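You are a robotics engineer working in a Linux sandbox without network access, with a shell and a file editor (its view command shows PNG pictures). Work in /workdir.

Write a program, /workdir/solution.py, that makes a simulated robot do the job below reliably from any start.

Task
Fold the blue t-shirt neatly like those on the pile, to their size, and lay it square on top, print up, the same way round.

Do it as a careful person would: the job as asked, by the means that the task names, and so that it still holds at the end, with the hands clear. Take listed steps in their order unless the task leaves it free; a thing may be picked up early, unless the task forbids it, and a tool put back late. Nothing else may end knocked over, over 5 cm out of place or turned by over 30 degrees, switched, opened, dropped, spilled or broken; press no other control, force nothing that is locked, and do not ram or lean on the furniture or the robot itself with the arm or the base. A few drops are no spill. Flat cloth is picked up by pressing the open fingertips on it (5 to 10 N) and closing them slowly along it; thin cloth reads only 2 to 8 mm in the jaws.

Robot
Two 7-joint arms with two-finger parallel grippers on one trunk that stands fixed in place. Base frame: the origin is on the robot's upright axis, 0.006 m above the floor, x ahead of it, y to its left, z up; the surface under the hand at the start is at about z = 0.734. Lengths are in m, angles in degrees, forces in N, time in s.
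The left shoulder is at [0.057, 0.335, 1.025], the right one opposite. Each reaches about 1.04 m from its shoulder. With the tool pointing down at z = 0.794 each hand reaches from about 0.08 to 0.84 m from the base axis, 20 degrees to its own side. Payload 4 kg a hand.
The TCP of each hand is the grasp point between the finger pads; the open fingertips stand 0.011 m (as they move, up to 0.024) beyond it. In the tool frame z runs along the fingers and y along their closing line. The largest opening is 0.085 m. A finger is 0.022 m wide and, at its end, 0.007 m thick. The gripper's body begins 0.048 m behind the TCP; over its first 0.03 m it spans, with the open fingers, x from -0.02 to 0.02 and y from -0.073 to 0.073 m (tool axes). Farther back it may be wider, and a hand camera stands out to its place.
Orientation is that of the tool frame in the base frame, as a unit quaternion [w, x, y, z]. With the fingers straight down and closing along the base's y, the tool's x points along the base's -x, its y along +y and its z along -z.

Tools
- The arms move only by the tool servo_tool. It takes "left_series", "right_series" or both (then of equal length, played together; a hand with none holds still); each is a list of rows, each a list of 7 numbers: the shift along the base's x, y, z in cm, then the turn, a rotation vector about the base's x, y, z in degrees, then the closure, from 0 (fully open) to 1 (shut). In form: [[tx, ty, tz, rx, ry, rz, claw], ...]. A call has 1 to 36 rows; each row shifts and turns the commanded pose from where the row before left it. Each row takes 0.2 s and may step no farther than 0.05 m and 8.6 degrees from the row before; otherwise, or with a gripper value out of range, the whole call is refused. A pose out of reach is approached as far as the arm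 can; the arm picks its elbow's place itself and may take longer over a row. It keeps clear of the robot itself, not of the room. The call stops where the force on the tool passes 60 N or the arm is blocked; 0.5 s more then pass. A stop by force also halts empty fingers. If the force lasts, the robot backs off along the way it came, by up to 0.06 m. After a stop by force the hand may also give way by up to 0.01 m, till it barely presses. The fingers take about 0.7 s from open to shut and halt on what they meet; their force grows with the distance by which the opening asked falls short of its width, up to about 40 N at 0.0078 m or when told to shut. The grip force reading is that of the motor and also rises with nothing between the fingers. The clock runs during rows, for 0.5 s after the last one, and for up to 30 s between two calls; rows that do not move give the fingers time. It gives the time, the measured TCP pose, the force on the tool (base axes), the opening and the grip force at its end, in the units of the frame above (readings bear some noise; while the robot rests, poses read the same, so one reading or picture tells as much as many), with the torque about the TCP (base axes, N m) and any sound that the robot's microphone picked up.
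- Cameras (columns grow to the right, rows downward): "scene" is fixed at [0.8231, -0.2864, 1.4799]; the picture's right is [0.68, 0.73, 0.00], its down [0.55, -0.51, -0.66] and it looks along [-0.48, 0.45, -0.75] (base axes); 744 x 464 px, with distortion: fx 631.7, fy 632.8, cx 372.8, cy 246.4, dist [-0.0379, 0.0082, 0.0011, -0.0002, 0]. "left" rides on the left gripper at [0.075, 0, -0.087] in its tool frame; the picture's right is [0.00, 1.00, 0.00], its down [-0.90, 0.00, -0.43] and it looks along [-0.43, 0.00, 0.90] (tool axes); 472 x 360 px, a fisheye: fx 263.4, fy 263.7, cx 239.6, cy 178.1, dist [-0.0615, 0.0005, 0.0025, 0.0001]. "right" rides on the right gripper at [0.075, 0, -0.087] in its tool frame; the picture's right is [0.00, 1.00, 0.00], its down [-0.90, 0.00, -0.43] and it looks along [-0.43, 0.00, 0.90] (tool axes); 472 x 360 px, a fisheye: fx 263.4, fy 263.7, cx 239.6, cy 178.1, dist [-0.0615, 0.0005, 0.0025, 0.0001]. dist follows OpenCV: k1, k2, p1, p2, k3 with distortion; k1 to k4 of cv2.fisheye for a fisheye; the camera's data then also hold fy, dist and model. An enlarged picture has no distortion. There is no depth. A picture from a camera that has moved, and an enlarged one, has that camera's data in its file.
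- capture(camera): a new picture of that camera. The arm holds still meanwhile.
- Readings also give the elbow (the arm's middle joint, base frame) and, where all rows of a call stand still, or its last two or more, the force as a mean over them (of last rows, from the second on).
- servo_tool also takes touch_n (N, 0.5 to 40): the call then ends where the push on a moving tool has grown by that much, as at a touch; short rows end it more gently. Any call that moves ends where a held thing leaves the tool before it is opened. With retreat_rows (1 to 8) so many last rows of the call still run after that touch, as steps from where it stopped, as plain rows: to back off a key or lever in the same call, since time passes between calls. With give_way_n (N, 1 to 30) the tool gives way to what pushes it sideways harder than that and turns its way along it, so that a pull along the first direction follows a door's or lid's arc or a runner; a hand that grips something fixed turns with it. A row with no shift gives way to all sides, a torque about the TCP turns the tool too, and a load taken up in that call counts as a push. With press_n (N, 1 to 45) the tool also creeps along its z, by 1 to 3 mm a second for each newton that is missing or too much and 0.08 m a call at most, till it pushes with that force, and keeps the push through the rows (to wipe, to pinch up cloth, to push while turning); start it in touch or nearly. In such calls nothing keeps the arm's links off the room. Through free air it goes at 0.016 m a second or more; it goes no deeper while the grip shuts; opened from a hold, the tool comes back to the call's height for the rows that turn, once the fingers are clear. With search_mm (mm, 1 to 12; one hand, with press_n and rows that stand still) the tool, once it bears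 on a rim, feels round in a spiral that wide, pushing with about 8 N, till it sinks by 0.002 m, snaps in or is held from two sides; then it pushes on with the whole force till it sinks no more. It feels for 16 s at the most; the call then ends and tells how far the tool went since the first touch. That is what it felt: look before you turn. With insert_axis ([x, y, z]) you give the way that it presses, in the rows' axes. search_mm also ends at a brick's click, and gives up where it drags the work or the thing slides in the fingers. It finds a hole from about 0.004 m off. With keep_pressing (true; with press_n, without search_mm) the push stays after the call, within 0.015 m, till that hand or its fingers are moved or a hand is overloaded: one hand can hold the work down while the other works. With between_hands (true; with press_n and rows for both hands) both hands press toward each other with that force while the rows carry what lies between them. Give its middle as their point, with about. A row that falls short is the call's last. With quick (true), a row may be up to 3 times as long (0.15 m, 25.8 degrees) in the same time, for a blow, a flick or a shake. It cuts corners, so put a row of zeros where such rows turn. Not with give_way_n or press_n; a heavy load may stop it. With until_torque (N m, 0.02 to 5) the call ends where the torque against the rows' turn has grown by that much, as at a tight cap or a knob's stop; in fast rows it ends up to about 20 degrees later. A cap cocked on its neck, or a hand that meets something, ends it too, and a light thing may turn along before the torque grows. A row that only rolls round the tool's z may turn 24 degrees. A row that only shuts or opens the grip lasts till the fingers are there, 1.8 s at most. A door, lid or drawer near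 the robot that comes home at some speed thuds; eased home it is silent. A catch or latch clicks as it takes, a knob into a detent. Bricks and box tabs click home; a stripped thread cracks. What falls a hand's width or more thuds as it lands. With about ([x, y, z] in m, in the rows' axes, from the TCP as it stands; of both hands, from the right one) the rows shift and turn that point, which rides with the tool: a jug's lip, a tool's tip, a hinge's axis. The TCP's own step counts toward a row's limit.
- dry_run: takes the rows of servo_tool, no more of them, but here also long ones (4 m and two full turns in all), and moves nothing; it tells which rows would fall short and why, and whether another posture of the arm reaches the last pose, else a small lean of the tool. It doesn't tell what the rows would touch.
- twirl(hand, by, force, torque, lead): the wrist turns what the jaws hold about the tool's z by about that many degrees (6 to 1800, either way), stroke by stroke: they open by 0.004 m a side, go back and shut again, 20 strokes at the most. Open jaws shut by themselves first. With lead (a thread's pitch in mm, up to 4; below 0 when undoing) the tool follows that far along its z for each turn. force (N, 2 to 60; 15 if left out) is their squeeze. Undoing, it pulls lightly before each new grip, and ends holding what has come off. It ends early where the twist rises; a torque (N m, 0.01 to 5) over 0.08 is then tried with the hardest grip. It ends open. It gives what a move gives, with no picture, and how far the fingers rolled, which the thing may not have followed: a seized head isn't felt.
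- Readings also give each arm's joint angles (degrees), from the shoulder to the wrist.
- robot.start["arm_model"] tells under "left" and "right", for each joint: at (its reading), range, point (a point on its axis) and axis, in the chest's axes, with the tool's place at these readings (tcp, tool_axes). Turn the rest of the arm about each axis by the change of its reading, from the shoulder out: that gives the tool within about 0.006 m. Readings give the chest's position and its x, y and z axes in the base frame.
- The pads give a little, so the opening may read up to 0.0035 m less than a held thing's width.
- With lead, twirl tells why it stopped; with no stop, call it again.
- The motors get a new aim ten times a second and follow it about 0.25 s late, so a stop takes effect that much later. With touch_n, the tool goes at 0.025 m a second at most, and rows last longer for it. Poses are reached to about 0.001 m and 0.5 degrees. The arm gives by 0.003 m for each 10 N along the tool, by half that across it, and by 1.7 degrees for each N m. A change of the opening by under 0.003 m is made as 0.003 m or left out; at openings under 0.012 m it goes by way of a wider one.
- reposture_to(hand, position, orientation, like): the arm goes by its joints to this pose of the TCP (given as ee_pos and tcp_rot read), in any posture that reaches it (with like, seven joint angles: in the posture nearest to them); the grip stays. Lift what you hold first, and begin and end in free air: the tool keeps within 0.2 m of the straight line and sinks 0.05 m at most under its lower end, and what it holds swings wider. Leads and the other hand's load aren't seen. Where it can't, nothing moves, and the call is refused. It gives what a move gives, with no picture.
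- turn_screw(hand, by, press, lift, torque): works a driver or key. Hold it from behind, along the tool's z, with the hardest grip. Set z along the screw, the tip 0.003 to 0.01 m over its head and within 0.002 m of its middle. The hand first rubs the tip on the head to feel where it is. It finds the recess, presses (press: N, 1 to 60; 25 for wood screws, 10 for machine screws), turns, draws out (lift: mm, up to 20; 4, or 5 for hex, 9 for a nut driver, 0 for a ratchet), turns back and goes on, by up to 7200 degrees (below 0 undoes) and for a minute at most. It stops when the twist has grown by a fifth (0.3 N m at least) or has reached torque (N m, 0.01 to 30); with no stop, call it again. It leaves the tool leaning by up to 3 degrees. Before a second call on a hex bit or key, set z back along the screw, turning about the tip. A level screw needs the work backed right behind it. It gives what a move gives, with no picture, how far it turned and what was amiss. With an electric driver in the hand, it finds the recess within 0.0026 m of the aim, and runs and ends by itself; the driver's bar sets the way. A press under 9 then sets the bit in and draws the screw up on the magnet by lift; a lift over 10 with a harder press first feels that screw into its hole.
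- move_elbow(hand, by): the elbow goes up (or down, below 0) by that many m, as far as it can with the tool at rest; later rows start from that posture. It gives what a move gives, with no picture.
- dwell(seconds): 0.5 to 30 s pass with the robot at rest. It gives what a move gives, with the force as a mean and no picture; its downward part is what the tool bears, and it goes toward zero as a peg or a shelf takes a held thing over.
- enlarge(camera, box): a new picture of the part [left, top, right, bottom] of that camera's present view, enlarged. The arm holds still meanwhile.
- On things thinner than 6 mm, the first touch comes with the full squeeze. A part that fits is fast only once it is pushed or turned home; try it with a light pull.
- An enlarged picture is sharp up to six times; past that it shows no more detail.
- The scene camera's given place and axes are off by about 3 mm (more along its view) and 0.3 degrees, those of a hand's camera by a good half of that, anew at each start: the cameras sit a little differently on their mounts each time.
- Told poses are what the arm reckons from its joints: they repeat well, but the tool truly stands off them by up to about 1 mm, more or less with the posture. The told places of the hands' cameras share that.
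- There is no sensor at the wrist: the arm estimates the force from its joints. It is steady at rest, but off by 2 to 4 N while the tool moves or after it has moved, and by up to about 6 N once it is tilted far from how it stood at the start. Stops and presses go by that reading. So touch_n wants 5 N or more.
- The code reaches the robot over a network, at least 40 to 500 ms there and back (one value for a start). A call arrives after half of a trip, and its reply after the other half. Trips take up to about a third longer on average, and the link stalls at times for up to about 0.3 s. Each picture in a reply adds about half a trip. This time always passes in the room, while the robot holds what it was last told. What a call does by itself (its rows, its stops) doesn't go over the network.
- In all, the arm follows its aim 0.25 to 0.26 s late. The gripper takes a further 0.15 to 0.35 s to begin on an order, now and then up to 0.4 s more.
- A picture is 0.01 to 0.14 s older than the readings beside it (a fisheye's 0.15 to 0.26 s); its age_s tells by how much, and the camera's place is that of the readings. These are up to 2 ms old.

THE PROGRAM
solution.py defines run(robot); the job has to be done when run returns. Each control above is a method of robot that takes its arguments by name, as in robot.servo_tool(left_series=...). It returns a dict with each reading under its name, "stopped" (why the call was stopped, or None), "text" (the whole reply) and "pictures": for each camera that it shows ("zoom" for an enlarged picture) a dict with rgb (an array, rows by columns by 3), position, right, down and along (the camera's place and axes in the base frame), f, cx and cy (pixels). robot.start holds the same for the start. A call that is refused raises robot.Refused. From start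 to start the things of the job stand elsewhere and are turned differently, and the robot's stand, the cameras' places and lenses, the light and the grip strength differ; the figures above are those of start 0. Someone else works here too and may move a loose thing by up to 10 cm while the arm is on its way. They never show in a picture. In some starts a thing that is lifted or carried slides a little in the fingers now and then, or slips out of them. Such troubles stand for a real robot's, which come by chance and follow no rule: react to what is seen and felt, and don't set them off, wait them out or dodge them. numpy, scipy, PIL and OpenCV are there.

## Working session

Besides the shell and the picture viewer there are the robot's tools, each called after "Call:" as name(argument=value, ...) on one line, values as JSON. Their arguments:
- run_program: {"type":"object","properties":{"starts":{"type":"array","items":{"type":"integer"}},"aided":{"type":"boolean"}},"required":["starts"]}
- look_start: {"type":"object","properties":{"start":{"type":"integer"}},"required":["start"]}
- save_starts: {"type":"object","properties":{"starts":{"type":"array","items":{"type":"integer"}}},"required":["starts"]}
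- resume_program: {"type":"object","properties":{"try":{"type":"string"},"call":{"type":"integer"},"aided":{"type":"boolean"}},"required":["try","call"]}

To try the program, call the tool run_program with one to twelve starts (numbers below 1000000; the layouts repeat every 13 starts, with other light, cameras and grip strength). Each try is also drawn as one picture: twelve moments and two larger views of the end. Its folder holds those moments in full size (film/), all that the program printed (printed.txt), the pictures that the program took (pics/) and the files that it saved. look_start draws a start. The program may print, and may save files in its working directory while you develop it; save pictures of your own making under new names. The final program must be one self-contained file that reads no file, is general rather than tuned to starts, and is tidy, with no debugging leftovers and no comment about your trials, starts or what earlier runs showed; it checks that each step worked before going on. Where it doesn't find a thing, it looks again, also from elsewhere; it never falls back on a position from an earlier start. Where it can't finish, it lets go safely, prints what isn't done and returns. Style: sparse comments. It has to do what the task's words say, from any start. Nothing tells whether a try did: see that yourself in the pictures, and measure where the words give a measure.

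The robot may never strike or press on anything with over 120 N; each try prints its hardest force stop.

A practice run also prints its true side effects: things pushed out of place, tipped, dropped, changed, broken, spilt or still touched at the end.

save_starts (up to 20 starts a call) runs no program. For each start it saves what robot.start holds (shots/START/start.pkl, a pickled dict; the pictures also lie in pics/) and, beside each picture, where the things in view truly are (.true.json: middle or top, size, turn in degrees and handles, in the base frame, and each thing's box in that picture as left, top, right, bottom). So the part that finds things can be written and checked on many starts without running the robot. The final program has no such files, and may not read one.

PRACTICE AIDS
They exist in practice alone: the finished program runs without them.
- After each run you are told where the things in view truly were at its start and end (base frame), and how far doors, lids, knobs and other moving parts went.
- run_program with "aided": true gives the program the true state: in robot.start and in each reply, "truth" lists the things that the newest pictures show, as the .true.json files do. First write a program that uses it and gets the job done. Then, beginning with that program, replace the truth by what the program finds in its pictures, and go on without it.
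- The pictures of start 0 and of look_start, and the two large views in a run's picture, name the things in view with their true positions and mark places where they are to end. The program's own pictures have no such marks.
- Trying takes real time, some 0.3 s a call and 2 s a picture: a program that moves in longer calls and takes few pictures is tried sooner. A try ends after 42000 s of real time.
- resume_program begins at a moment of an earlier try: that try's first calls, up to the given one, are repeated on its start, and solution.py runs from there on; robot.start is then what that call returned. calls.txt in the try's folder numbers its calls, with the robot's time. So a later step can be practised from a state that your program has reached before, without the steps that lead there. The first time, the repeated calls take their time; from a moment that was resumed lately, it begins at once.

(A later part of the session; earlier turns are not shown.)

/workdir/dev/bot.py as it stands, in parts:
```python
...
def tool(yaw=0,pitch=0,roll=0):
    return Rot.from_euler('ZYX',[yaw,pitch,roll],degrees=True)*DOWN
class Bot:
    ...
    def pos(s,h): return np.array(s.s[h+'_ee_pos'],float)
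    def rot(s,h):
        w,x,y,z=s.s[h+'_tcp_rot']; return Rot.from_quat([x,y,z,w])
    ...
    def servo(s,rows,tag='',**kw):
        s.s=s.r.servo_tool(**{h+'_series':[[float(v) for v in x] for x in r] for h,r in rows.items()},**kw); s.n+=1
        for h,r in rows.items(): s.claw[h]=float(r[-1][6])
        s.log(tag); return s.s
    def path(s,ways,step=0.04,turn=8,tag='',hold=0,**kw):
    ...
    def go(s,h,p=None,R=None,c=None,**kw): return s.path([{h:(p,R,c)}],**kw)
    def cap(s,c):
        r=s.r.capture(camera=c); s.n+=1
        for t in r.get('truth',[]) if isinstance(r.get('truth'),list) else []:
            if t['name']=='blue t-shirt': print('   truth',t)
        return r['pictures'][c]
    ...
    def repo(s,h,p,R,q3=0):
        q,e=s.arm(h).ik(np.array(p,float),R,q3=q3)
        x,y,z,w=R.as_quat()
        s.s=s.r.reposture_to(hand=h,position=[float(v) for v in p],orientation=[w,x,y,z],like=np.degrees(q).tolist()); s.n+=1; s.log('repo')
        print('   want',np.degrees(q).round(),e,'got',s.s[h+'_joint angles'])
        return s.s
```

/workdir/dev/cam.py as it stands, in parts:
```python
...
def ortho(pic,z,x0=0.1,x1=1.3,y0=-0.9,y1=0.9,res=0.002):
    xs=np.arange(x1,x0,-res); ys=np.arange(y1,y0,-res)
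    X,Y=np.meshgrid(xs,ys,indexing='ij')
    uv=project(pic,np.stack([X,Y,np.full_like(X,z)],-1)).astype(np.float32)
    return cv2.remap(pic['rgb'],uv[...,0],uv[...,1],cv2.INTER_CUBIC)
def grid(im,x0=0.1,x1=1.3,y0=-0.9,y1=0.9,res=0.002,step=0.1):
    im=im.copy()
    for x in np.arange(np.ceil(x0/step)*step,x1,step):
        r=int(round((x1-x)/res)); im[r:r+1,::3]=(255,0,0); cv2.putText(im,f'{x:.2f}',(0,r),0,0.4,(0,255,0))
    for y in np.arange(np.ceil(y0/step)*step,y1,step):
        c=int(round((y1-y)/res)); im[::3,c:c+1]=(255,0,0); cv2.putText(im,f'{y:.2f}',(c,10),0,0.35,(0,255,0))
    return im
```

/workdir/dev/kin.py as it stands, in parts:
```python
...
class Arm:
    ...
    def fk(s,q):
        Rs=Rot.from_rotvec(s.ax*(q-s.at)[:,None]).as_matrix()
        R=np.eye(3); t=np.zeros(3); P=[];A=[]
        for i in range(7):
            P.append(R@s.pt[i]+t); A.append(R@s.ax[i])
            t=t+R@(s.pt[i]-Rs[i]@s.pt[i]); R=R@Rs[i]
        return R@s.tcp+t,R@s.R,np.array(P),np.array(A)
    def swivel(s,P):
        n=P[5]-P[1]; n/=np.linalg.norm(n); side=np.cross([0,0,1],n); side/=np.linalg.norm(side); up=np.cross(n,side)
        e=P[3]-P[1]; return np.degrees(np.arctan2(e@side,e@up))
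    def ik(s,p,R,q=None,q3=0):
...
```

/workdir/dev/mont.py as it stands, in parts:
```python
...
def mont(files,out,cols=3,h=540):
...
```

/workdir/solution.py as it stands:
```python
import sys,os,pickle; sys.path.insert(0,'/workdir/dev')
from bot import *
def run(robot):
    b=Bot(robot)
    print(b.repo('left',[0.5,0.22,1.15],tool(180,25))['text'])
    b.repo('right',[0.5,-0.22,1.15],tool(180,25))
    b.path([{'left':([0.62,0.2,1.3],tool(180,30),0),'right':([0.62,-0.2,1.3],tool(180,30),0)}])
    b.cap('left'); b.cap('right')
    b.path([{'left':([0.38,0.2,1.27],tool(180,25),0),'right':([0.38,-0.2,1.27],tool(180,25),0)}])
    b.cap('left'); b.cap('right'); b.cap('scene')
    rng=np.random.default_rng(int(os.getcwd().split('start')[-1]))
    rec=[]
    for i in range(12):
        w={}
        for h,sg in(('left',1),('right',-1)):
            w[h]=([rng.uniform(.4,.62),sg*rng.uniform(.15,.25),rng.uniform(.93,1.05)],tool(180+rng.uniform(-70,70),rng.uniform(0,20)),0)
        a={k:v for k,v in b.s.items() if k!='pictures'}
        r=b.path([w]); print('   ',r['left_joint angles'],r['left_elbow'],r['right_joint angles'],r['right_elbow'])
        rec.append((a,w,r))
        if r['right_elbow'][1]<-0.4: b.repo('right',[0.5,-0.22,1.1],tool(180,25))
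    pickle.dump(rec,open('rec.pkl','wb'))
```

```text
truly, at the end (base frame, m): blue t-shirt middle [0.626, -0.236, 0.773], its own corners (two of the hem, then the upper outer ends) [[0.644, -0.235, 0.749], [0.59, -0.197, 0.749], [0.555, -0.173, 0.753], [0.716, -0.276, 0.749]], the middle of its top edge [0.578, -0.132, 0.749], 24% lying open
3, 0.0] w0.0852 g0.1 R[0.4334, -0.1631, 0.9608] F[1.9, -0.7, -0.7] w0.0852 g0.0 None []
    [46.9, 12.0, 27.4, 96.4, -2.8, 68.9, -33.1] [0.126, 0.268, 1.436] [35.8, 13.2, 5.6, 110.0, 11.0, 48.6, -53.5] [0.1418, -0.2778, 1.4341]
#14  t=32.8 real=22 L[0.5844, 0.2285, 0.9697] F[0.9, -0.9, -2.0] w0.0852 g0.0 R[0.4966, -0.2069, 0.9747] F[1.0, -2.3, -0.7] w0.0852 g0.0 None []
    [16.0, 29.2, 14.3, 83.3, -15.7, 62.5, 51.5] [0.26, 0.278, 1.3909] [14.5, 21.8, -1.3, 93.1, 0.3, 62.8, 2.8] [0.212, -0.2961, 1.4161]
#15  t=35.7 real=24 L[0.4512, 0.2263, 1.0503] F[-0.6, -1.0, -0.4] w0.0852 g0.1 R[0.5754, -0.1973, 1.0184] F[1.5, 0.8, -1.9] w0.0852 g0.1 None []
    [59.4, 9.6, 39.0, 99.5, 9.9, 65.8, -67.7] [0.1028, 0.2701, 1.439] [15.2, 25.4, 1.0, 79.5, 0.1, 66.2, -3.5] [0.2349, -0.288, 1.4051]
#16  t=36.9 real=25 L[0.4593, 0.2375, 0.9364] F[0.3, 0.0, -1.5] w0.0852 g0.0 R[0.4923, -0.2324, 0.9714] F[0.9, -0.3, -3.0] w0.0852 g0.1 None []
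    [54.3, 19.1, 37.4, 112.2, 6.2, 45.0, -67.7] [0.148, 0.2191, 1.4209] [16.2, 15.1, 2.9, 104.7, 1.5, 49.0, -11.7] [0.1673, -0.305, 1.4311]
#17  t=38.8 real=26 L[0.4424, 0.1823, 0.9644] F[-0.9, 0.0, 0.8] w0.0852 g0.1 R[0.5503, -0.2019, 0.9858] F[0.4, -0.6, -0.9] w0.0852 g0.0 None []
    [42.4, 10.6, 21.5, 113.4, -0.3, 43.5, -15.4] [0.1232, 0.2797, 1.4379] [17.7, 25.5, 3.0, 85.2, 0.8, 63.5, -13.8] [0.234, -0.2801, 1.405]
#18  t=40.8 real=27 L[0.4388, 0.181, 1.0072] F[-0.7, -0.2, -0.7] w0.0852 g0.0 R[0.4617, -0.1691, 0.9889] F[2.6, -1.3, -1.5] w0.0852 g0.1 None []
    [25.1, 9.5, 12.6, 105.2, -13.5, 57.5, 54.7] [0.1259, 0.3048, 1.4399] [27.3, 18.8, 6.2, 94.7, -0.6, 65.1, -42.0] [0.1829, -0.2721, 1.4231]
#19  t=43.4 real=29 L[0.5553, 0.2294, 0.9349] F[-0.7, 0.5, -0.5] w0.0852 g0.1 R[0.4941, -0.229, 0.9927] F[-0.8, -0.2, -1.5] w0.0852 g0.0 None []
    [33.4, 31.1, 32.0, 90.1, -16.3, 59.0, -15.8] [0.2479, 0.2141, 1.3829] [25.2, 21.3, 17.1, 90.8, -6.4, 68.6, -75.1] [0.202, -0.2691, 1.4159]
#20  t=45.7 real=30 L[0.4861, 0.2388, 0.9581] F[-1.2, 0.5, -1.7] w0.0852 g0.1 R[0.578, -0.1889, 0.9727] F[-0.1, -1.0, -1.8] w0.0852 g0.0 None []
    [32.0, 21.2, 27.5, 99.6, -11.5, 59.1, 7.1] [0.1939, 0.253, 1.4158] [31.3, 27.9, 12.9, 86.4, 8.7, 56.9, -58.6] [0.232, -0.2319, 1.3961]
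#21  t=47.8 real=32 L[0.4962, 0.1547, 1.027] F[-0.4, 1.3, -1.5] w0.0852 g0.1 R[0.4521, -0.2032, 1.0457] F[1.0, -0.2, -1.3] w0.0852 g0.0 None []
    [34.8, 20.9, 19.7, 85.1, -8.4, 72.0, 20.6] [0.1881, 0.2479, 1.417] [31.6, 10.6, 10.0, 95.7, 5.9, 68.2, -53.9] [0.1301, -0.294, 1.4378]

start 11: the program ran to its end; ended at 55 s after 21 calls; force stops 0; side effects: none; picture: runs/004_start11/film.png
truly, at the start (base frame, m): blue t-shirt middle [0.622, -0.132, 0.757], its own corners (two of the hem, then the upper outer ends) [[0.639, -0.139, 0.732], [0.605, -0.081, 0.732], [0.583, -0.045, 0.736], [0.688, -0.205, 0.732]], the middle of its top edge [0.621, -0.017, 0.732], 24% lying open; folded blue t-shirt middle [0.56, -0.452, 0.762], turned -71.0 degrees; folded blue t-shirt middle [0.568, -0.447, 0.741], turned -73.0 degrees
truly, at the end (base frame, m): blue t-shirt middle [0.622, -0.132, 0.757], its own corners (two of the hem, then the upper outer ends) [[0.639, -0.139, 0.732], [0.605, -0.081, 0.732], [0.583, -0.045, 0.736], [0.688, -0.205, 0.732]], the middle of its top edge [0.621, -0.017, 0.732], 24% lying open; folded blue t-shirt middle [0.56, -0.452, 0.762], turned -71.0 degrees; folded blue t-shirt middle [0.568, -0.447, 0.741], turned -73.0 degrees
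, -0.6, 0.9] w0.0851 g0.0 R[0.4329, -0.2173, 0.9541] F[1.0, 2.6, -0.3] w0.0851 g0.0 None []
    [49.6, 28.7, 37.6, 95.1, -10.2, 58.8, -66.3] [0.1981, 0.1779, 1.3919] [16.2, 14.8, 2.6, 107.8, -4.6, 54.6, 44.8] [0.1652, -0.305, 1.4319]
#14  t=36.7 real=24 L[0.407, 0.1696, 0.9717] F[3.2, -1.7, 0.9] w0.0851 g0.0 R[0.5534, -0.1848, 0.9308] F[-2.2, 1.2, 0.4] w0.0851 g0.0 None []
    [55.7, 4.6, 26.9, 120.3, 8.2, 39.6, -30.4] [0.0861, 0.3029, 1.4441] [49.5, 32.7, 34.1, 92.6, 1.1, 52.0, -69.1] [0.214, -0.1591, 1.3767]
#15  t=39.3 real=26 L[0.5015, 0.2192, 0.9356] F[-1.6, -0.2, 0.5] w0.0851 g0.1 R[0.5299, -0.1805, 0.9692] F[-0.3, 0.6, -0.9] w0.0851 g0.0 None []
    [0.2, 21.1, -5.0, 105.3, -17.9, 46.3, 72.1] [0.2111, 0.3351, 1.4168] [38.6, 29.6, 30.1, 84.9, -11.9, 68.2, -65.4] [0.228, -0.2031, 1.3889]
#16  t=42.9 real=28 L[0.4051, 0.2337, 0.9869] F[1.9, -0.5, -0.4] w0.0851 g0.0 R[0.4426, -0.156, 1.0023] F[0.1, 1.2, -0.6] w0.0851 g0.1 None []
    [3.3, 3.8, -2.8, 116.6, -14.0, 50.0, 54.2] [0.088, 0.3338, 1.4451] [26.1, 17.3, 2.6, 94.1, -1.0, 68.3, 32.7] [0.1751, -0.2802, 1.426]
#17  t=45.8 real=30 L[0.5768, 0.1693, 0.9415] F[-0.2, -0.7, 0.0] w0.0851 g0.0 R[0.56, -0.1997, 1.0313] F[-1.2, 2.6, -0.5] w0.0851 g0.1 None []
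    [12.1, 34.1, -4.2, 79.3, -2.3, 63.4, 52.9] [0.2911, 0.2861, 1.3739] [33.4, 27.7, 26.2, 75.2, -7.3, 75.6, -49.0] [0.2289, -0.2258, 1.3959]
#18  t=47.6 real=31 L[0.4567, 0.2481, 1.0421] F[1.3, -0.6, 0.1] w0.0851 g0.1 R[0.4691, -0.2248, 0.9356] F[-0.5, 1.2, -0.6] w0.0851 g0.0 None []
    [14.6, 7.6, 5.2, 99.8, -3.0, 63.7, 14.1] [0.116, 0.3209, 1.4421] [43.0, 22.6, 31.2, 103.7, -4.4, 54.5, -71.6] [0.185, -0.222, 1.4121]
#19  t=49.1 real=32 L[0.4545, 0.2336, 1.02] F[0.4, -1.8, 0.9] w0.0851 g0.1 R[0.5525, -0.2275, 1.0415] F[-0.2, 1.3, -1.2] w0.0851 g0.1 None []
    [22.3, 6.8, 5.6, 105.9, 5.1, 55.4, -25.6] [0.1078, 0.3161, 1.4431] [37.9, 24.7, 29.9, 79.6, -1.2, 72.4, -59.7] [0.2052, -0.2251, 1.4059]
#20  t=52.9 real=34 L[0.432, 0.1951, 1.0244] F[0.5, 0.2, 0.4] w0.0851 g0.0 R[0.4082, -0.1856, 0.9492] F[-0.5, 0.9, 0.2] w0.0851 g0.0 None []
    [37.5, 12.3, 7.1, 98.9, 15.0, 68.6, -91.4] [0.1349, 0.279, 1.4361] [23.4, 14.3, 3.4, 109.4, -3.6, 54.5, 51.9] [0.1582, -0.2939, 1.4321]
#21  t=54.8 real=36 L[0.4531, 0.1862, 0.9374] F[-0.5, -0.7, 1.5] w0.0851 g0.1 R[0.4348, -0.1997, 0.9398] F[-0.9, 0.9, 0.2] w0.0851 g0.1 None []
    [35.9, 20.1, 8.6, 105.1, 12.3, 53.3, -86.9] [0.1811, 0.2491, 1.419] [30.0, 16.0, 13.8, 109.6, -5.0, 50.6, 1.5] [0.164, -0.2759, 1.4288]
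```

```bash
cd /workdir; ls -ld --time-style=full-iso runs/*/printed.txt runs/*/solution.py; cat runs/*4_start2/printed.txt runs/006_start2/printed.txt | cut -c1-260
```

```text
-rw-r--r-- 1 agent agent 8691 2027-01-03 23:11:15.829365149 +0000 runs/003_start2/printed.txt
-rw-r--r-- 1 agent agent  764 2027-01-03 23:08:28.958781224 +0000 runs/003_start2/solution.py
-rw-r--r-- 1 agent agent 4874 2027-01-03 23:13:56.370226317 +0000 runs/004_start0/printed.txt
-rw-r--r-- 1 agent agent 1120 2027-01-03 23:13:16.274214688 +0000 runs/004_start0/solution.py
-rw-r--r-- 1 agent agent 4878 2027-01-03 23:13:51.745371725 +0000 runs/004_start1/printed.txt
-rw-r--r-- 1 agent agent 1120 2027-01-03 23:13:17.830422861 +0000 runs/004_start1/solution.py
-rw-r--r-- 1 agent agent 4918 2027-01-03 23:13:38.801371179 +0000 runs/004_start10/printed.txt
-rw-r--r-- 1 agent agent 1120 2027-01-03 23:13:06.230621434 +0000 runs/004_start10/solution.py
-rw-r--r-- 1 agent agent 4906 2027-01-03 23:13:42.871890922 +0000 runs/004_start11/printed.txt
-rw-r--r-- 1 agent agent 1120 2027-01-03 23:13:06.378150600 +0000 runs/004_start11/solution.py
-rw-r--r-- 1 agent agent 5175 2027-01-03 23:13:45.797371474 +0000 runs/004_start2/printed.txt
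-rw-r--r-- 1 agent agent 1120 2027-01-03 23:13:05.021919140 +0000 runs/004_start2/solution.py
-rw-r--r-- 1 agent agent 4894 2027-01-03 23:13:49.689371638 +0000 runs/004_start3/printed.txt
-rw-r--r-- 1 agent agent 1120 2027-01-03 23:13:16.838008871 +0000 runs/004_start3/solution.py
-rw-r--r-- 1 agent agent 4928 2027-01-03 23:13:43.249371367 +0000 runs/004_start4/printed.txt
-rw-r--r-- 1 agent agent 1120 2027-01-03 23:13:04.845663924 +0000 runs/004_start4/solution.py
-rw-r--r-- 1 agent agent 4919 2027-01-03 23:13:43.265371367 +0000 runs/004_start5/printed.txt
-rw-r--r-- 1 agent agent 1120 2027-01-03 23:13:06.173865234 +0000 runs/004_start5/solution.py
-rw-r--r-- 1 agent agent 4912 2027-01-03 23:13:54.285371832 +0000 runs/004_start6/printed.txt
-rw-r--r-- 1 agent agent 1120 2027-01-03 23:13:17.002973709 +0000 runs/004_start6/solution.py
-rw-r--r-- 1 agent agent 4879 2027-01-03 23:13:54.943230016 +0000 runs/004_start7/printed.txt
-rw-r--r-- 1 agent agent 1120 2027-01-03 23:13:18.154994783 +0000 runs/004_start7/solution.py
-rw-r--r-- 1 agent agent 4911 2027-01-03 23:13:55.505371884 +0000 runs/004_start8/printed.txt
-rw-r--r-- 1 agent agent 1120 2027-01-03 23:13:18.662863547 +0000 runs/004_start8/solution.py
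-rw-r--r-- 1 agent agent 4900 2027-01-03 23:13:39.438025036 +0000 runs/004_start9/printed.txt
-rw-r--r-- 1 agent agent 1120 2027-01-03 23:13:04.843679022 +0000 runs/004_start9/solution.py
#1 repo t=8.6 real=5 L[0.4999, 0.2199, 1.1497] F[-0.1, -1.0, -1.5] w0.0852 g0.0 R[0.4392, -0.1361, 1.0917] F[0.1, -0.9, 1.6] w0.0852 g0.1 None []
   want [ 19.   2.   0.  91.   9.  64. -22.] 0.00012599739551556456 got [10.2, 2.2, -9.3, 90.5, 9.1, 63.9, -21.6]
clock: 8.6
left_ee_pos: [0.4999, 0.2199, 1.1497]
left_tcp_rot: [0.002, 0.977, -0.001, 0.215]
left_force: [-0.1, -1.0, -1.5]
left_wrist_torque: [0.0, 0.0, 0.0]
left_gripper_width: 0.0852
left_grasp_force: 0.0
left_joint angles: [10.2, 2.2, -9.3, 90.5, 9.1, 63.9, -21.6]
left_elbow: [0.0758, 0.333, 1.4451]
right_ee_pos: [0.4392, -0.1361, 1.0917]
right_tcp_rot: [0.0, 0.0, 1.0, 0.0]
right_force: [0.1, -0.9, 1.6]
right_wrist_torque: [0.13, -0.01, -0.06]
right_gripper_width: 0.0852
right_grasp_force: 0.1
right_joint angles: [0.1, 19.6, -39.2, 78.7, 12.3, 85.8, 141.5]
right_elbow: [0.1982, -0.3371, 1.4218]
chest position: [-0.0002, 0.0, 1.0249]
chest axes: [[1.0, 0.0, 0.0], [0.0, 1.0, 0.0], [0.0, 0.0, 1.0]]
#2 repo t=17.7 real=10 L[0.4998, 0.2202, 1.1498] F[0.1, -1.3, -1.3] w0.0852 g0.0 R[0.4998, -0.2199, 1.1497] F[0.4, 0.9, 1.4] w0.0852 g0.2 None []
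   want [ 19.   2.   0.  91.   9.  64. -22.] 0.00012645399500420065 got [11.2, 2.2, -8.4, 90.5, 9.2, 63.9, -21.6]
#3  t=19.5 real=11 L[0.6196, 0.2002, 1.3002] F[1.5, -3.4, -1.1] w0.0852 g0.1 R[0.6195, -0.1998, 1.3004] F[0.9, -0.1, 1.1] w0.0852 g0.0 None []
#6  t=23.1 real=14 L[0.3812, 0.2003, 1.27] F[-0.4, -1.6, 0.5] w0.0852 g0.0 R[0.3818, -0.2, 1.2704] F[-1.0, 0.9, 0.1] w0.0852 g0.1 None []
#10  t=27.6 real=18 L[0.4566, 0.1803, 1.0286] F[-1.0, -2.2, 0.3] w0.0852 g0.0 R[0.5588, -0.1693, 0.9366] F[-0.2, -0.4, 0.2] w0.0852 g0.1 None []
    [13.2, 10.8, -1.5, 99.1, -9.1, 61.6, 45.9] [0.1378, 0.3171, 1.438] [19.0, 29.6, -7.5, 89.8, 17.7, 54.5, -66.1] [0.258, -0.268, 1.3908]
#11  t=30.6 real=20 L[0.5234, 0.1644, 0.9817] F[-0.1, -0.8, -0.3] w0.0852 g0.0 R[0.5384, -0.246, 1.013] F[-0.7, -0.1, 0.1] w0.0852 g0.1 None []
    [32.8, 24.0, 14.0, 89.2, 0.0, 61.4, -43.8] [0.2082, 0.2411, 1.4091] [1.6, 24.1, -14.3, 82.9, 8.4, 70.6, -32.4] [0.2311, -0.331, 1.4091]
#12  t=32.4 real=22 L[0.4759, 0.2007, 1.0374] F[1.5, -2.8, -1.3] w0.0852 g0.1 R[0.6036, -0.1965, 1.0133] F[-0.4, 0.1, -0.1] w0.0852 g0.1 None []
    [34.3, 15.8, 17.6, 90.3, 0.6, 70.9, -56.0] [0.1601, 0.2689, 1.429] [12.5, 35.8, -4.3, 62.4, 4.4, 81.4, -71.5] [0.301, -0.282, 1.3662]
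#13  t=36.7 real=24 L[0.4452, 0.2385, 1.012] F[2.4, -2.5, -0.1] w0.0852 g0.0 R[0.4889, -0.2029, 1.0001] F[0.0, 0.3, 0.4] w0.0852 g0.1 None []
    [39.1, 11.1, 19.9, 102.6, 9.2, 62.7, -72.6] [0.128, 0.2821, 1.4369] [-11.7, 19.9, -33.0, 95.4, 7.0, 60.5, 28.2] [0.1961, -0.3651, 1.4221]
#14  t=40.4 real=26 L[0.5964, 0.2126, 1.0302] F[-0.1, -3.6, 0.0] w0.0852 g0.0 R[0.4755, -0.2026, 0.9558] F[-0.6, 0.7, 1.3] w0.0852 g0.0 None []
    [20.0, 24.4, 9.2, 79.9, -1.1, 62.8, -11.8] [0.226, 0.2749, 1.408] [11.6, 22.2, -8.2, 96.5, 4.5, 61.2, -77.0] [0.216, -0.3029, 1.4149]
#15  t=42.3 real=28 L[0.5544, 0.1953, 1.0386] F[2.1, -2.7, -0.7] w0.0852 g0.0 R[0.6137, -0.2091, 1.0214] F[0.0, -0.5, -0.3] w0.0852 g0.1 None []
    [33.1, 26.3, 22.1, 75.6, -2.8, 75.5, -59.4] [0.2209, 0.2318, 1.4009] [5.2, 35.2, -15.4, 63.3, 10.8, 79.2, -32.3] [0.301, -0.3138, 1.3702]
#16  t=45.7 real=30 L[0.4377, 0.168, 1.0021] F[2.2, -1.4, 0.0] w0.0852 g0.0 R[0.5837, -0.1594, 0.9834] F[-0.1, -0.6, 0.8] w0.0852 g0.1 None []
    [21.8, 16.3, -1.8, 95.7, 0.8, 67.7, 30.6] [0.1712, 0.2909, 1.429] [10.2, 28.8, -16.9, 82.9, 16.3, 59.0, -33.2] [0.2591, -0.3, 1.3939]
#17  t=48.2 real=31 L[0.5104, 0.2444, 1.0197] F[-0.2, -1.4, 1.2] w0.0852 g0.1 R[0.5114, -0.2467, 0.9576] F[-1.1, -0.2, 1.0] w0.0852 g0.1 None []
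    [23.2, 14.1, 12.2, 96.6, 1.4, 58.2, -23.1] [0.1579, 0.294, 1.4319] [-14.1, 21.3, -29.8, 102.0, 10.5, 48.8, 7.4] [0.2041, -0.3731, 1.4179]
#18  t=51.3 real=33 L[0.409, 0.1785, 1.042] F[1.3, -3.3, -0.5] w0.0852 g0.1 R[0.4653, -0.1515, 1.0288] F[-0.2, 0.6, 0.4] w0.0852 g0.1 None []
    [33.8, 10.5, 12.2, 95.7, -1.7, 73.9, -61.0] [0.128, 0.2909, 1.438] [15.6, 19.9, -12.4, 85.8, 5.4, 74.5, -83.7] [0.1978, -0.2972, 1.421]
#19  t=54.6 real=35 L[0.6159, 0.1952, 0.9669] F[0.0, -2.6, -0.7] w0.0852 g0.1 R[0.4815, -0.2019, 0.9313] F[0.4, -0.8, 0.8] w0.0852 g0.0 None []
    [7.3, 36.1, -5.2, 71.1, -3.2, 68.4, 52.6] [0.306, 0.3042, 1.365] [10.5, 24.2, -12.3, 99.0, 10.5, 56.3, -76.6] [0.23, -0.3041, 1.409]
#20  t=56.9 real=36 L[0.4962, 0.1801, 1.0048] F[0.3, -2.8, 0.9] w0.0852 g0.0 R[0.6114, -0.1556, 0.9552] F[0.1, 0.0, 1.7] w0.0852 g0.2 None []
    [15.9, 11.4, -0.2, 104.9, -5.7, 45.7, 17.0] [0.141, 0.3118, 1.4369] [3.8, 32.8, -24.5, 84.3, 21.6, 51.8, -25.4] [0.286, -0.3209, 1.3799]
#21  t=59.4 real=38 L[0.4139, 0.1669, 0.9842] F[0.7, -1.7, -2.0] w0.0852 g0.0 R[0.591, -0.2304, 0.936] F[-0.1, 1.7, -0.3] w0.0852 g0.2 None []
    [50.7, 8.7, 16.0, 112.5, 16.6, 50.9, -68.4] [0.1061, 0.2831, 1.4401] [-22.6, 41.3, -48.2, 83.1, 22.9, 60.1, 41.0] [0.31, -0.4421, 1.344]
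#22 repo t=63.5 real=40 L[0.4141, 0.1671, 0.9844] F[0.6, -1.8, -1.7] w0.0852 g0.1 R[0.5001, -0.2196, 1.0999] F[-0.1, -0.9, 1.2] w0.0852 g0.1 None []
   want [ 19.   3.   0.  99.  10.  55. -23.] 5.742579222429577e-05 got [14.5, 2.9, -5.0, 99.0, 10.1, 54.6, -23.5]cat: runs/006_start2/printed.txt: No such file or directory
```

```bash
cd /workdir; cat >> dev/cam.py <<'EOF'
import json,glob
from PIL import Image
def load(f):
    d=json.load(open(f[:-4]+'.json')); d={k:(np.array(v) if isinstance(v,list) else v) for k,v in d.items()}
    d['rgb']=np.array(Image.open(f).convert('RGB')); return d
EOF
ls runs/004_start2/pics/*.png; python3 -c "
import sys;sys.path.insert(0,'dev')
from kin import *; from cam import *; from mont import mont
import pickle
np.set_printoptions(precision=3,suppress=True)
def sim(a,q,p1,R1,W,k0):
    x,R,_,_=a.fk(q); R=Rot.from_matrix(R); rv=(R1*R.inv()).as_rotvec()
    N=int(np.ceil(max(np.linalg.norm(p1-x)/0.04,np.degrees(np.linalg.norm(rv))/8)))
    for t in np.linspace(0,1,N+1)[1:]:
        p=x+(p1-x)*t; Rt=(Rot.from_rotvec(rv*t)*R).as_matrix()
        for _ in range(3):
            y,Ry,P,A=a.fk(q); e=np.r_[p-y,Rot.from_matrix(Rt@Ry.T).as_rotvec()]
            J=np.vstack([np.cross(A,y-P).T,A.T]); q=q+W*(np.linalg.pinv(J*W)@e)
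    return q
E=[];D=[]
for i in range(12):
    d=pickle.load(open(f'shots/{i}/start.pkl','rb'))
    for s0,w,s1 in pickle.load(open(f'runs/004_start{i}/rec.pkl','rb')):
        for h in('left','right'):
            a=Arm(d['arm_model'][h],np.array(d['chest position']))
            q0=np.radians(s0[h+'_joint angles']);q1=np.radians(s1[h+'_joint angles'])
            q=sim(a,q0,np.array(w[h][0]),w[h][1],np.ones(7),0)
            E.append(a.swivel(a.fk(q)[2])-a.swivel(a.fk(q1)[2])); D.append(a.swivel(a.fk(q0)[2])-a.swivel(a.fk(q1)[2]))
print(np.std(E),np.std(D),np.polyfit(D,E,1))
ims=[]
for i in range(12):
    fs=sorted(glob.glob(f'runs/004_start{i}/pics/*_right.png'))
    p=load(fs[2]); ims.append(grid(ortho(p,0.74,x1=1.2,y0=-1,res=0.0035),x1=1.2,y0=-1,res=0.0035,step=0.2))
mont(ims,'v/m.png',3,ims[0].shape[0])
"
```

```text
runs/004_start2/pics/000_left.png
runs/004_start2/pics/000_right.png
runs/004_start2/pics/000_scene.png
runs/004_start2/pics/006_left.png
runs/004_start2/pics/007_right.png
runs/004_start2/pics/010_left.png
runs/004_start2/pics/011_right.png
runs/004_start2/pics/012_scene.png
0.9505134211666926 7.423243116380677 [ 0.028 -0.048]
```

View /workdir/v/m.png

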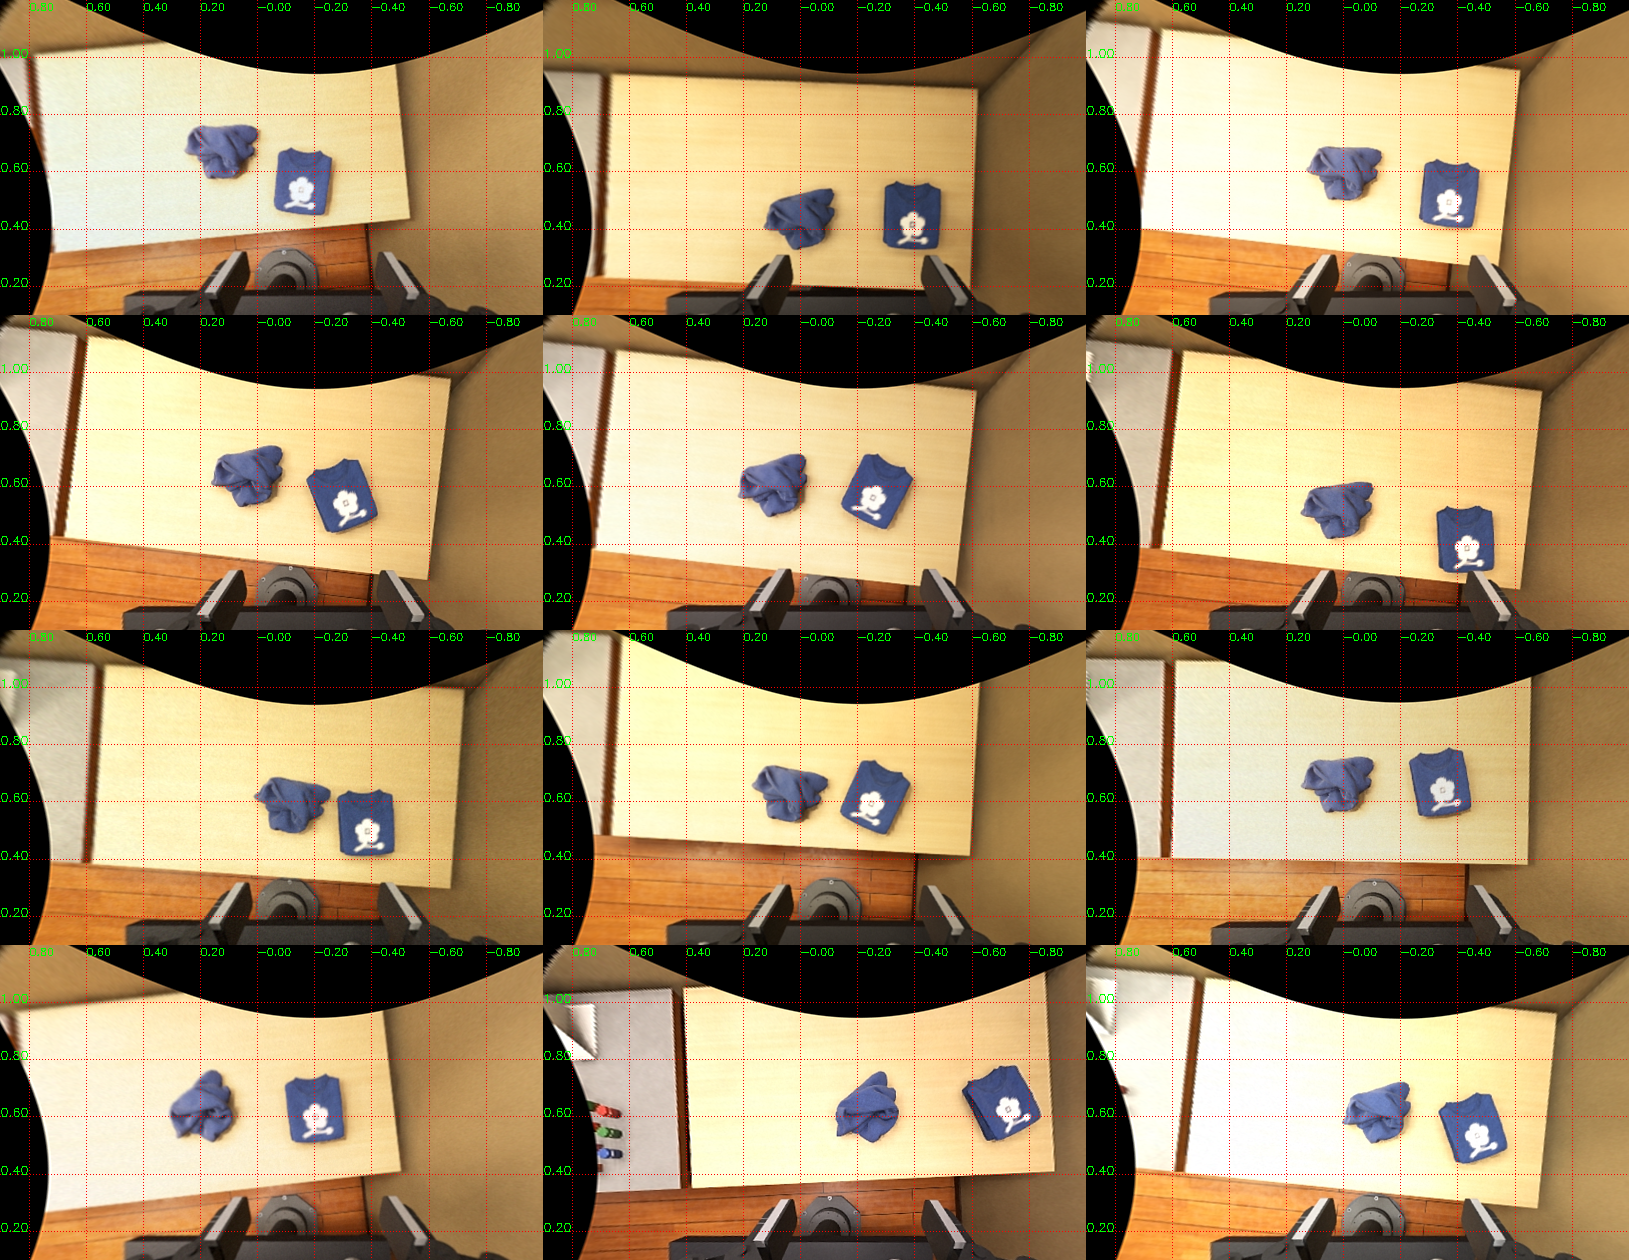

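```bash
cd /workdir; python3 -c "
import sys;sys.path.insert(0,'dev')
from cam import *; from mont import mont
k=dict(x0=0.44,x1=0.76,y0=-0.18,y1=0.18,res=0.0006)
ims=[grid(ortho(load(f),0.742,**k),step=0.05,**k) for f in ['runs/003_start2/pics/003_left.png','runs/003_start2/pics/006_left.png','runs/004_start2/pics/007_right.png','runs/004_start2/pics/000_scene.png','runs/004_start2/pics/000_right.png','runs/004_start2/pics/006_left.png']]
mont(ims,'v/m.png',3,ims[0].shape[0])
from kin import *; from bot import tool
import pickle
d=pickle.load(open('shots/2/start.pkl','rb'))
np.set_printoptions(precision=3,suppress=True)
for h,p,R in [('right',[0.55,0.0,1.42],tool(180+35,70)),('right',[0.55,0.0,1.42],tool(180+35,50)),('right',[0.5,0.0,1.36],tool(180+35,35)),('left',[0.55,0.4,1.05],tool(90,100)),('left',[0.55,0.35,1.1],tool(90,90))]:
    a=Arm(d['arm_model'][h],np.array(d['chest position'])); q,e=a.ik(np.array(p),R); print(h,p,np.degrees(q).round(),round(e,4),a.fk(q)[2][3])
"
```

```text
right [0.55, 0.0, 1.42] [33. -1.  0. 76. -4. 35.  4.] 0.0 [ 0.06  -0.337  1.446]
right [0.55, 0.0, 1.42] [33. 14.  0. 40. -2. 76.  2.] 0.0 [ 0.147 -0.28   1.434]
right [0.5, 0.0, 1.36] [38. 16.  0. 38.  1. 91. -2.] 0.0 [ 0.157 -0.262  1.429]
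left [0.55, 0.4, 1.05] [-38.  65.   0.  66. -71. 117. 134.] 0.0574 [0.358 0.568 1.202]
left [0.55, 0.35, 1.1] [-34.  52.   0.  73. -69. 117. 130.] 0.0015 [0.333 0.521 1.281]
```

View /workdir/v/m.png

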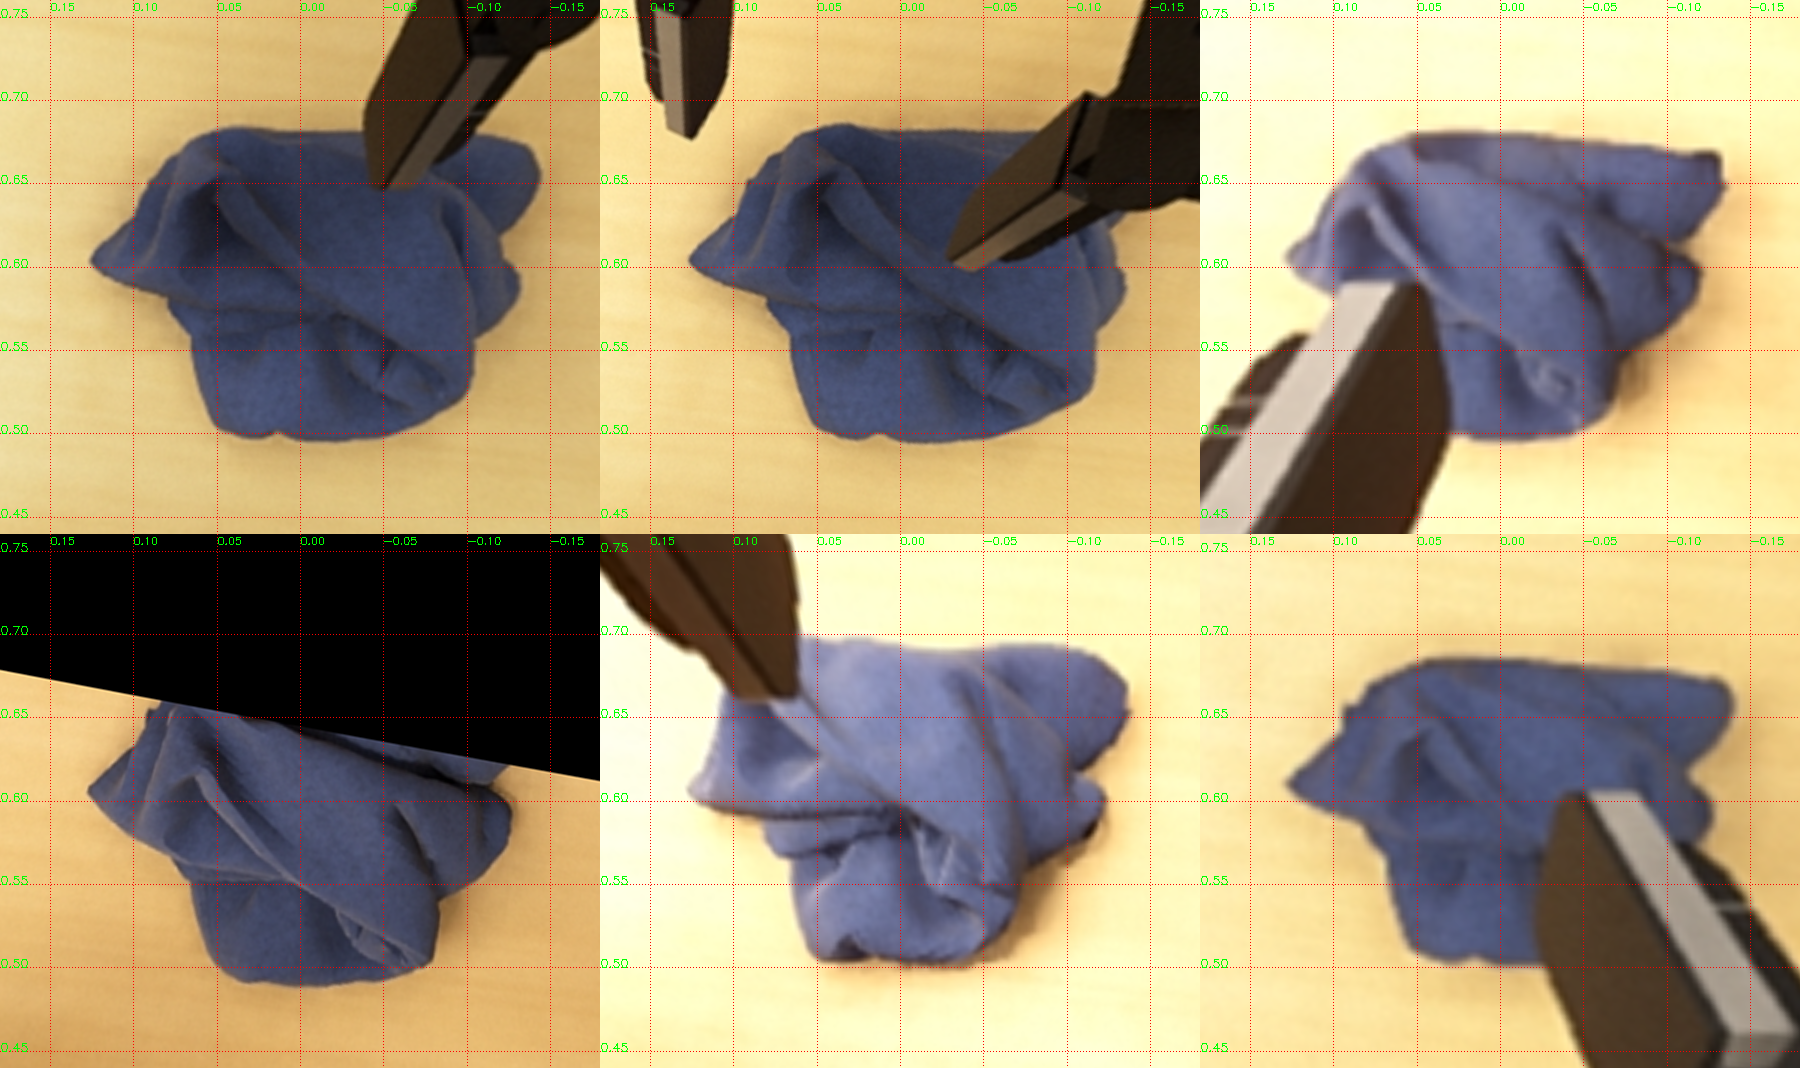

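```bash
cd /workdir; cat >> dev/bot.py <<'EOF'
    def touch(s,h,xy,z,R=None,c=0.5):
        s.path([{h:([*xy,z+0.15],R or tool(180),c)},{h:([*xy,z+0.045],)}],hold=2)
        s.go(h,[*xy,z],touch_n=6,step=0.002)
        r=s.servo({h:[[0]*6+[c]]*8},press_n=7,tag='touch')
        zz=s.pos(h)[2]; s.go(h,[*xy,z+0.15]); return zz
    def truth(s):
        for t in s.s.get('truth',[]):
            if t['name']=='blue t-shirt': return t
CAM=np.array([[0,1,0],[-0.9022,0,-0.4313],[-0.4313,0,0.9022]]).T
def look(pos,target,down):
    a=np.array(target,float)-pos; a/=np.linalg.norm(a); d=np.array(down,float); d-=a*(d@a); d/=np.linalg.norm(d)
    R=Rot.from_matrix(np.array([np.cross(d,a),d,a]).T@CAM.T)
    return np.array(pos)-R.apply([0.075,0,-0.087]),R
def begin():
    import os,sys
    sys.stdout=open('log.txt','w',buffering=1)
    import re
    return int(re.search(r'start(\d+)',os.getcwd()).group(1))
EOF
cat > solution.py <<'EOF'
import sys,os,pickle; sys.path.insert(0,'/workdir/dev')
from bot import *
V=[((0.606,0.112),270,0.5,'press'),((0.606,0.112),270,0.5,'pos'),((0.608,0.105),270,0.3,'press'),((0.606,0.115),180,0.5,'press'),
   ((0.607,0.110),180,0.3,'pos'),((0.605,0.116),270,0.6,'pos'),((0.655,-0.118),270,0.2,'press'),((0.655,-0.118),200,0.3,'pos'),
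   ((0.515,0.04),230,0.2,'press'),((0.515,0.04),140,0.3,'pos'),((0.592,-0.108),270,0.3,'press'),((0.64,0.085),150,0.4,'press')]
def run(robot):
    n=begin(); xy,yaw,c,mode=V[(n//13)%12]
    b=Bot(robot); zt=b.truth()['own_corners'][0][2]-0.003; print(zt)
    b.repo('left',*look([0.55,0.45,1.1],[0.55,0,1.1],[-1,0,0]))
    b.repo('right',[0.5,-0.15,1.0],tool(180,0))
    z=b.touch('right',[0.42,-0.12],zt,c=c); print('touch',z-zt)
    b.path([{'right':([*xy,zt+0.15],tool(yaw),c)}])
    b.path([{'right':([*xy,z+0.012],)}],step=0.045)
    b.cap('right')
    if mode=='press':
        b.go('right',[*xy,z+0.003])
        b.servo({'right':[[0.001,0,0,0,0,0,v] for v in [c,c,*np.linspace(c,1,7),1,1]]},press_n=7)
    else:
        b.servo({'right':[[0,0,-0.55,0,0,0,c]]*2+[[0,0,0.03,0,0,0,v] for v in np.linspace(c,1,7)[1:]]+[[0,0,0.01,0,0,0,1]]*2})
    b.cap('right')
    b.path([{'right':([*xy,zt+0.05],)},{'right':([0.58,0.02,1.1],tool((yaw+215)/2,25))},{'right':([0.55,0,1.4],tool(215,55))}],hold=3)
    b.cap('right'); b.cap('left')
    b.path([{'right':(None,b.rot('right')*Rot.from_euler('z',60,degrees=True))}],turn=20,hold=4)
    b.cap('right'); b.cap('left')
EOF
```

```text
(no output)
```

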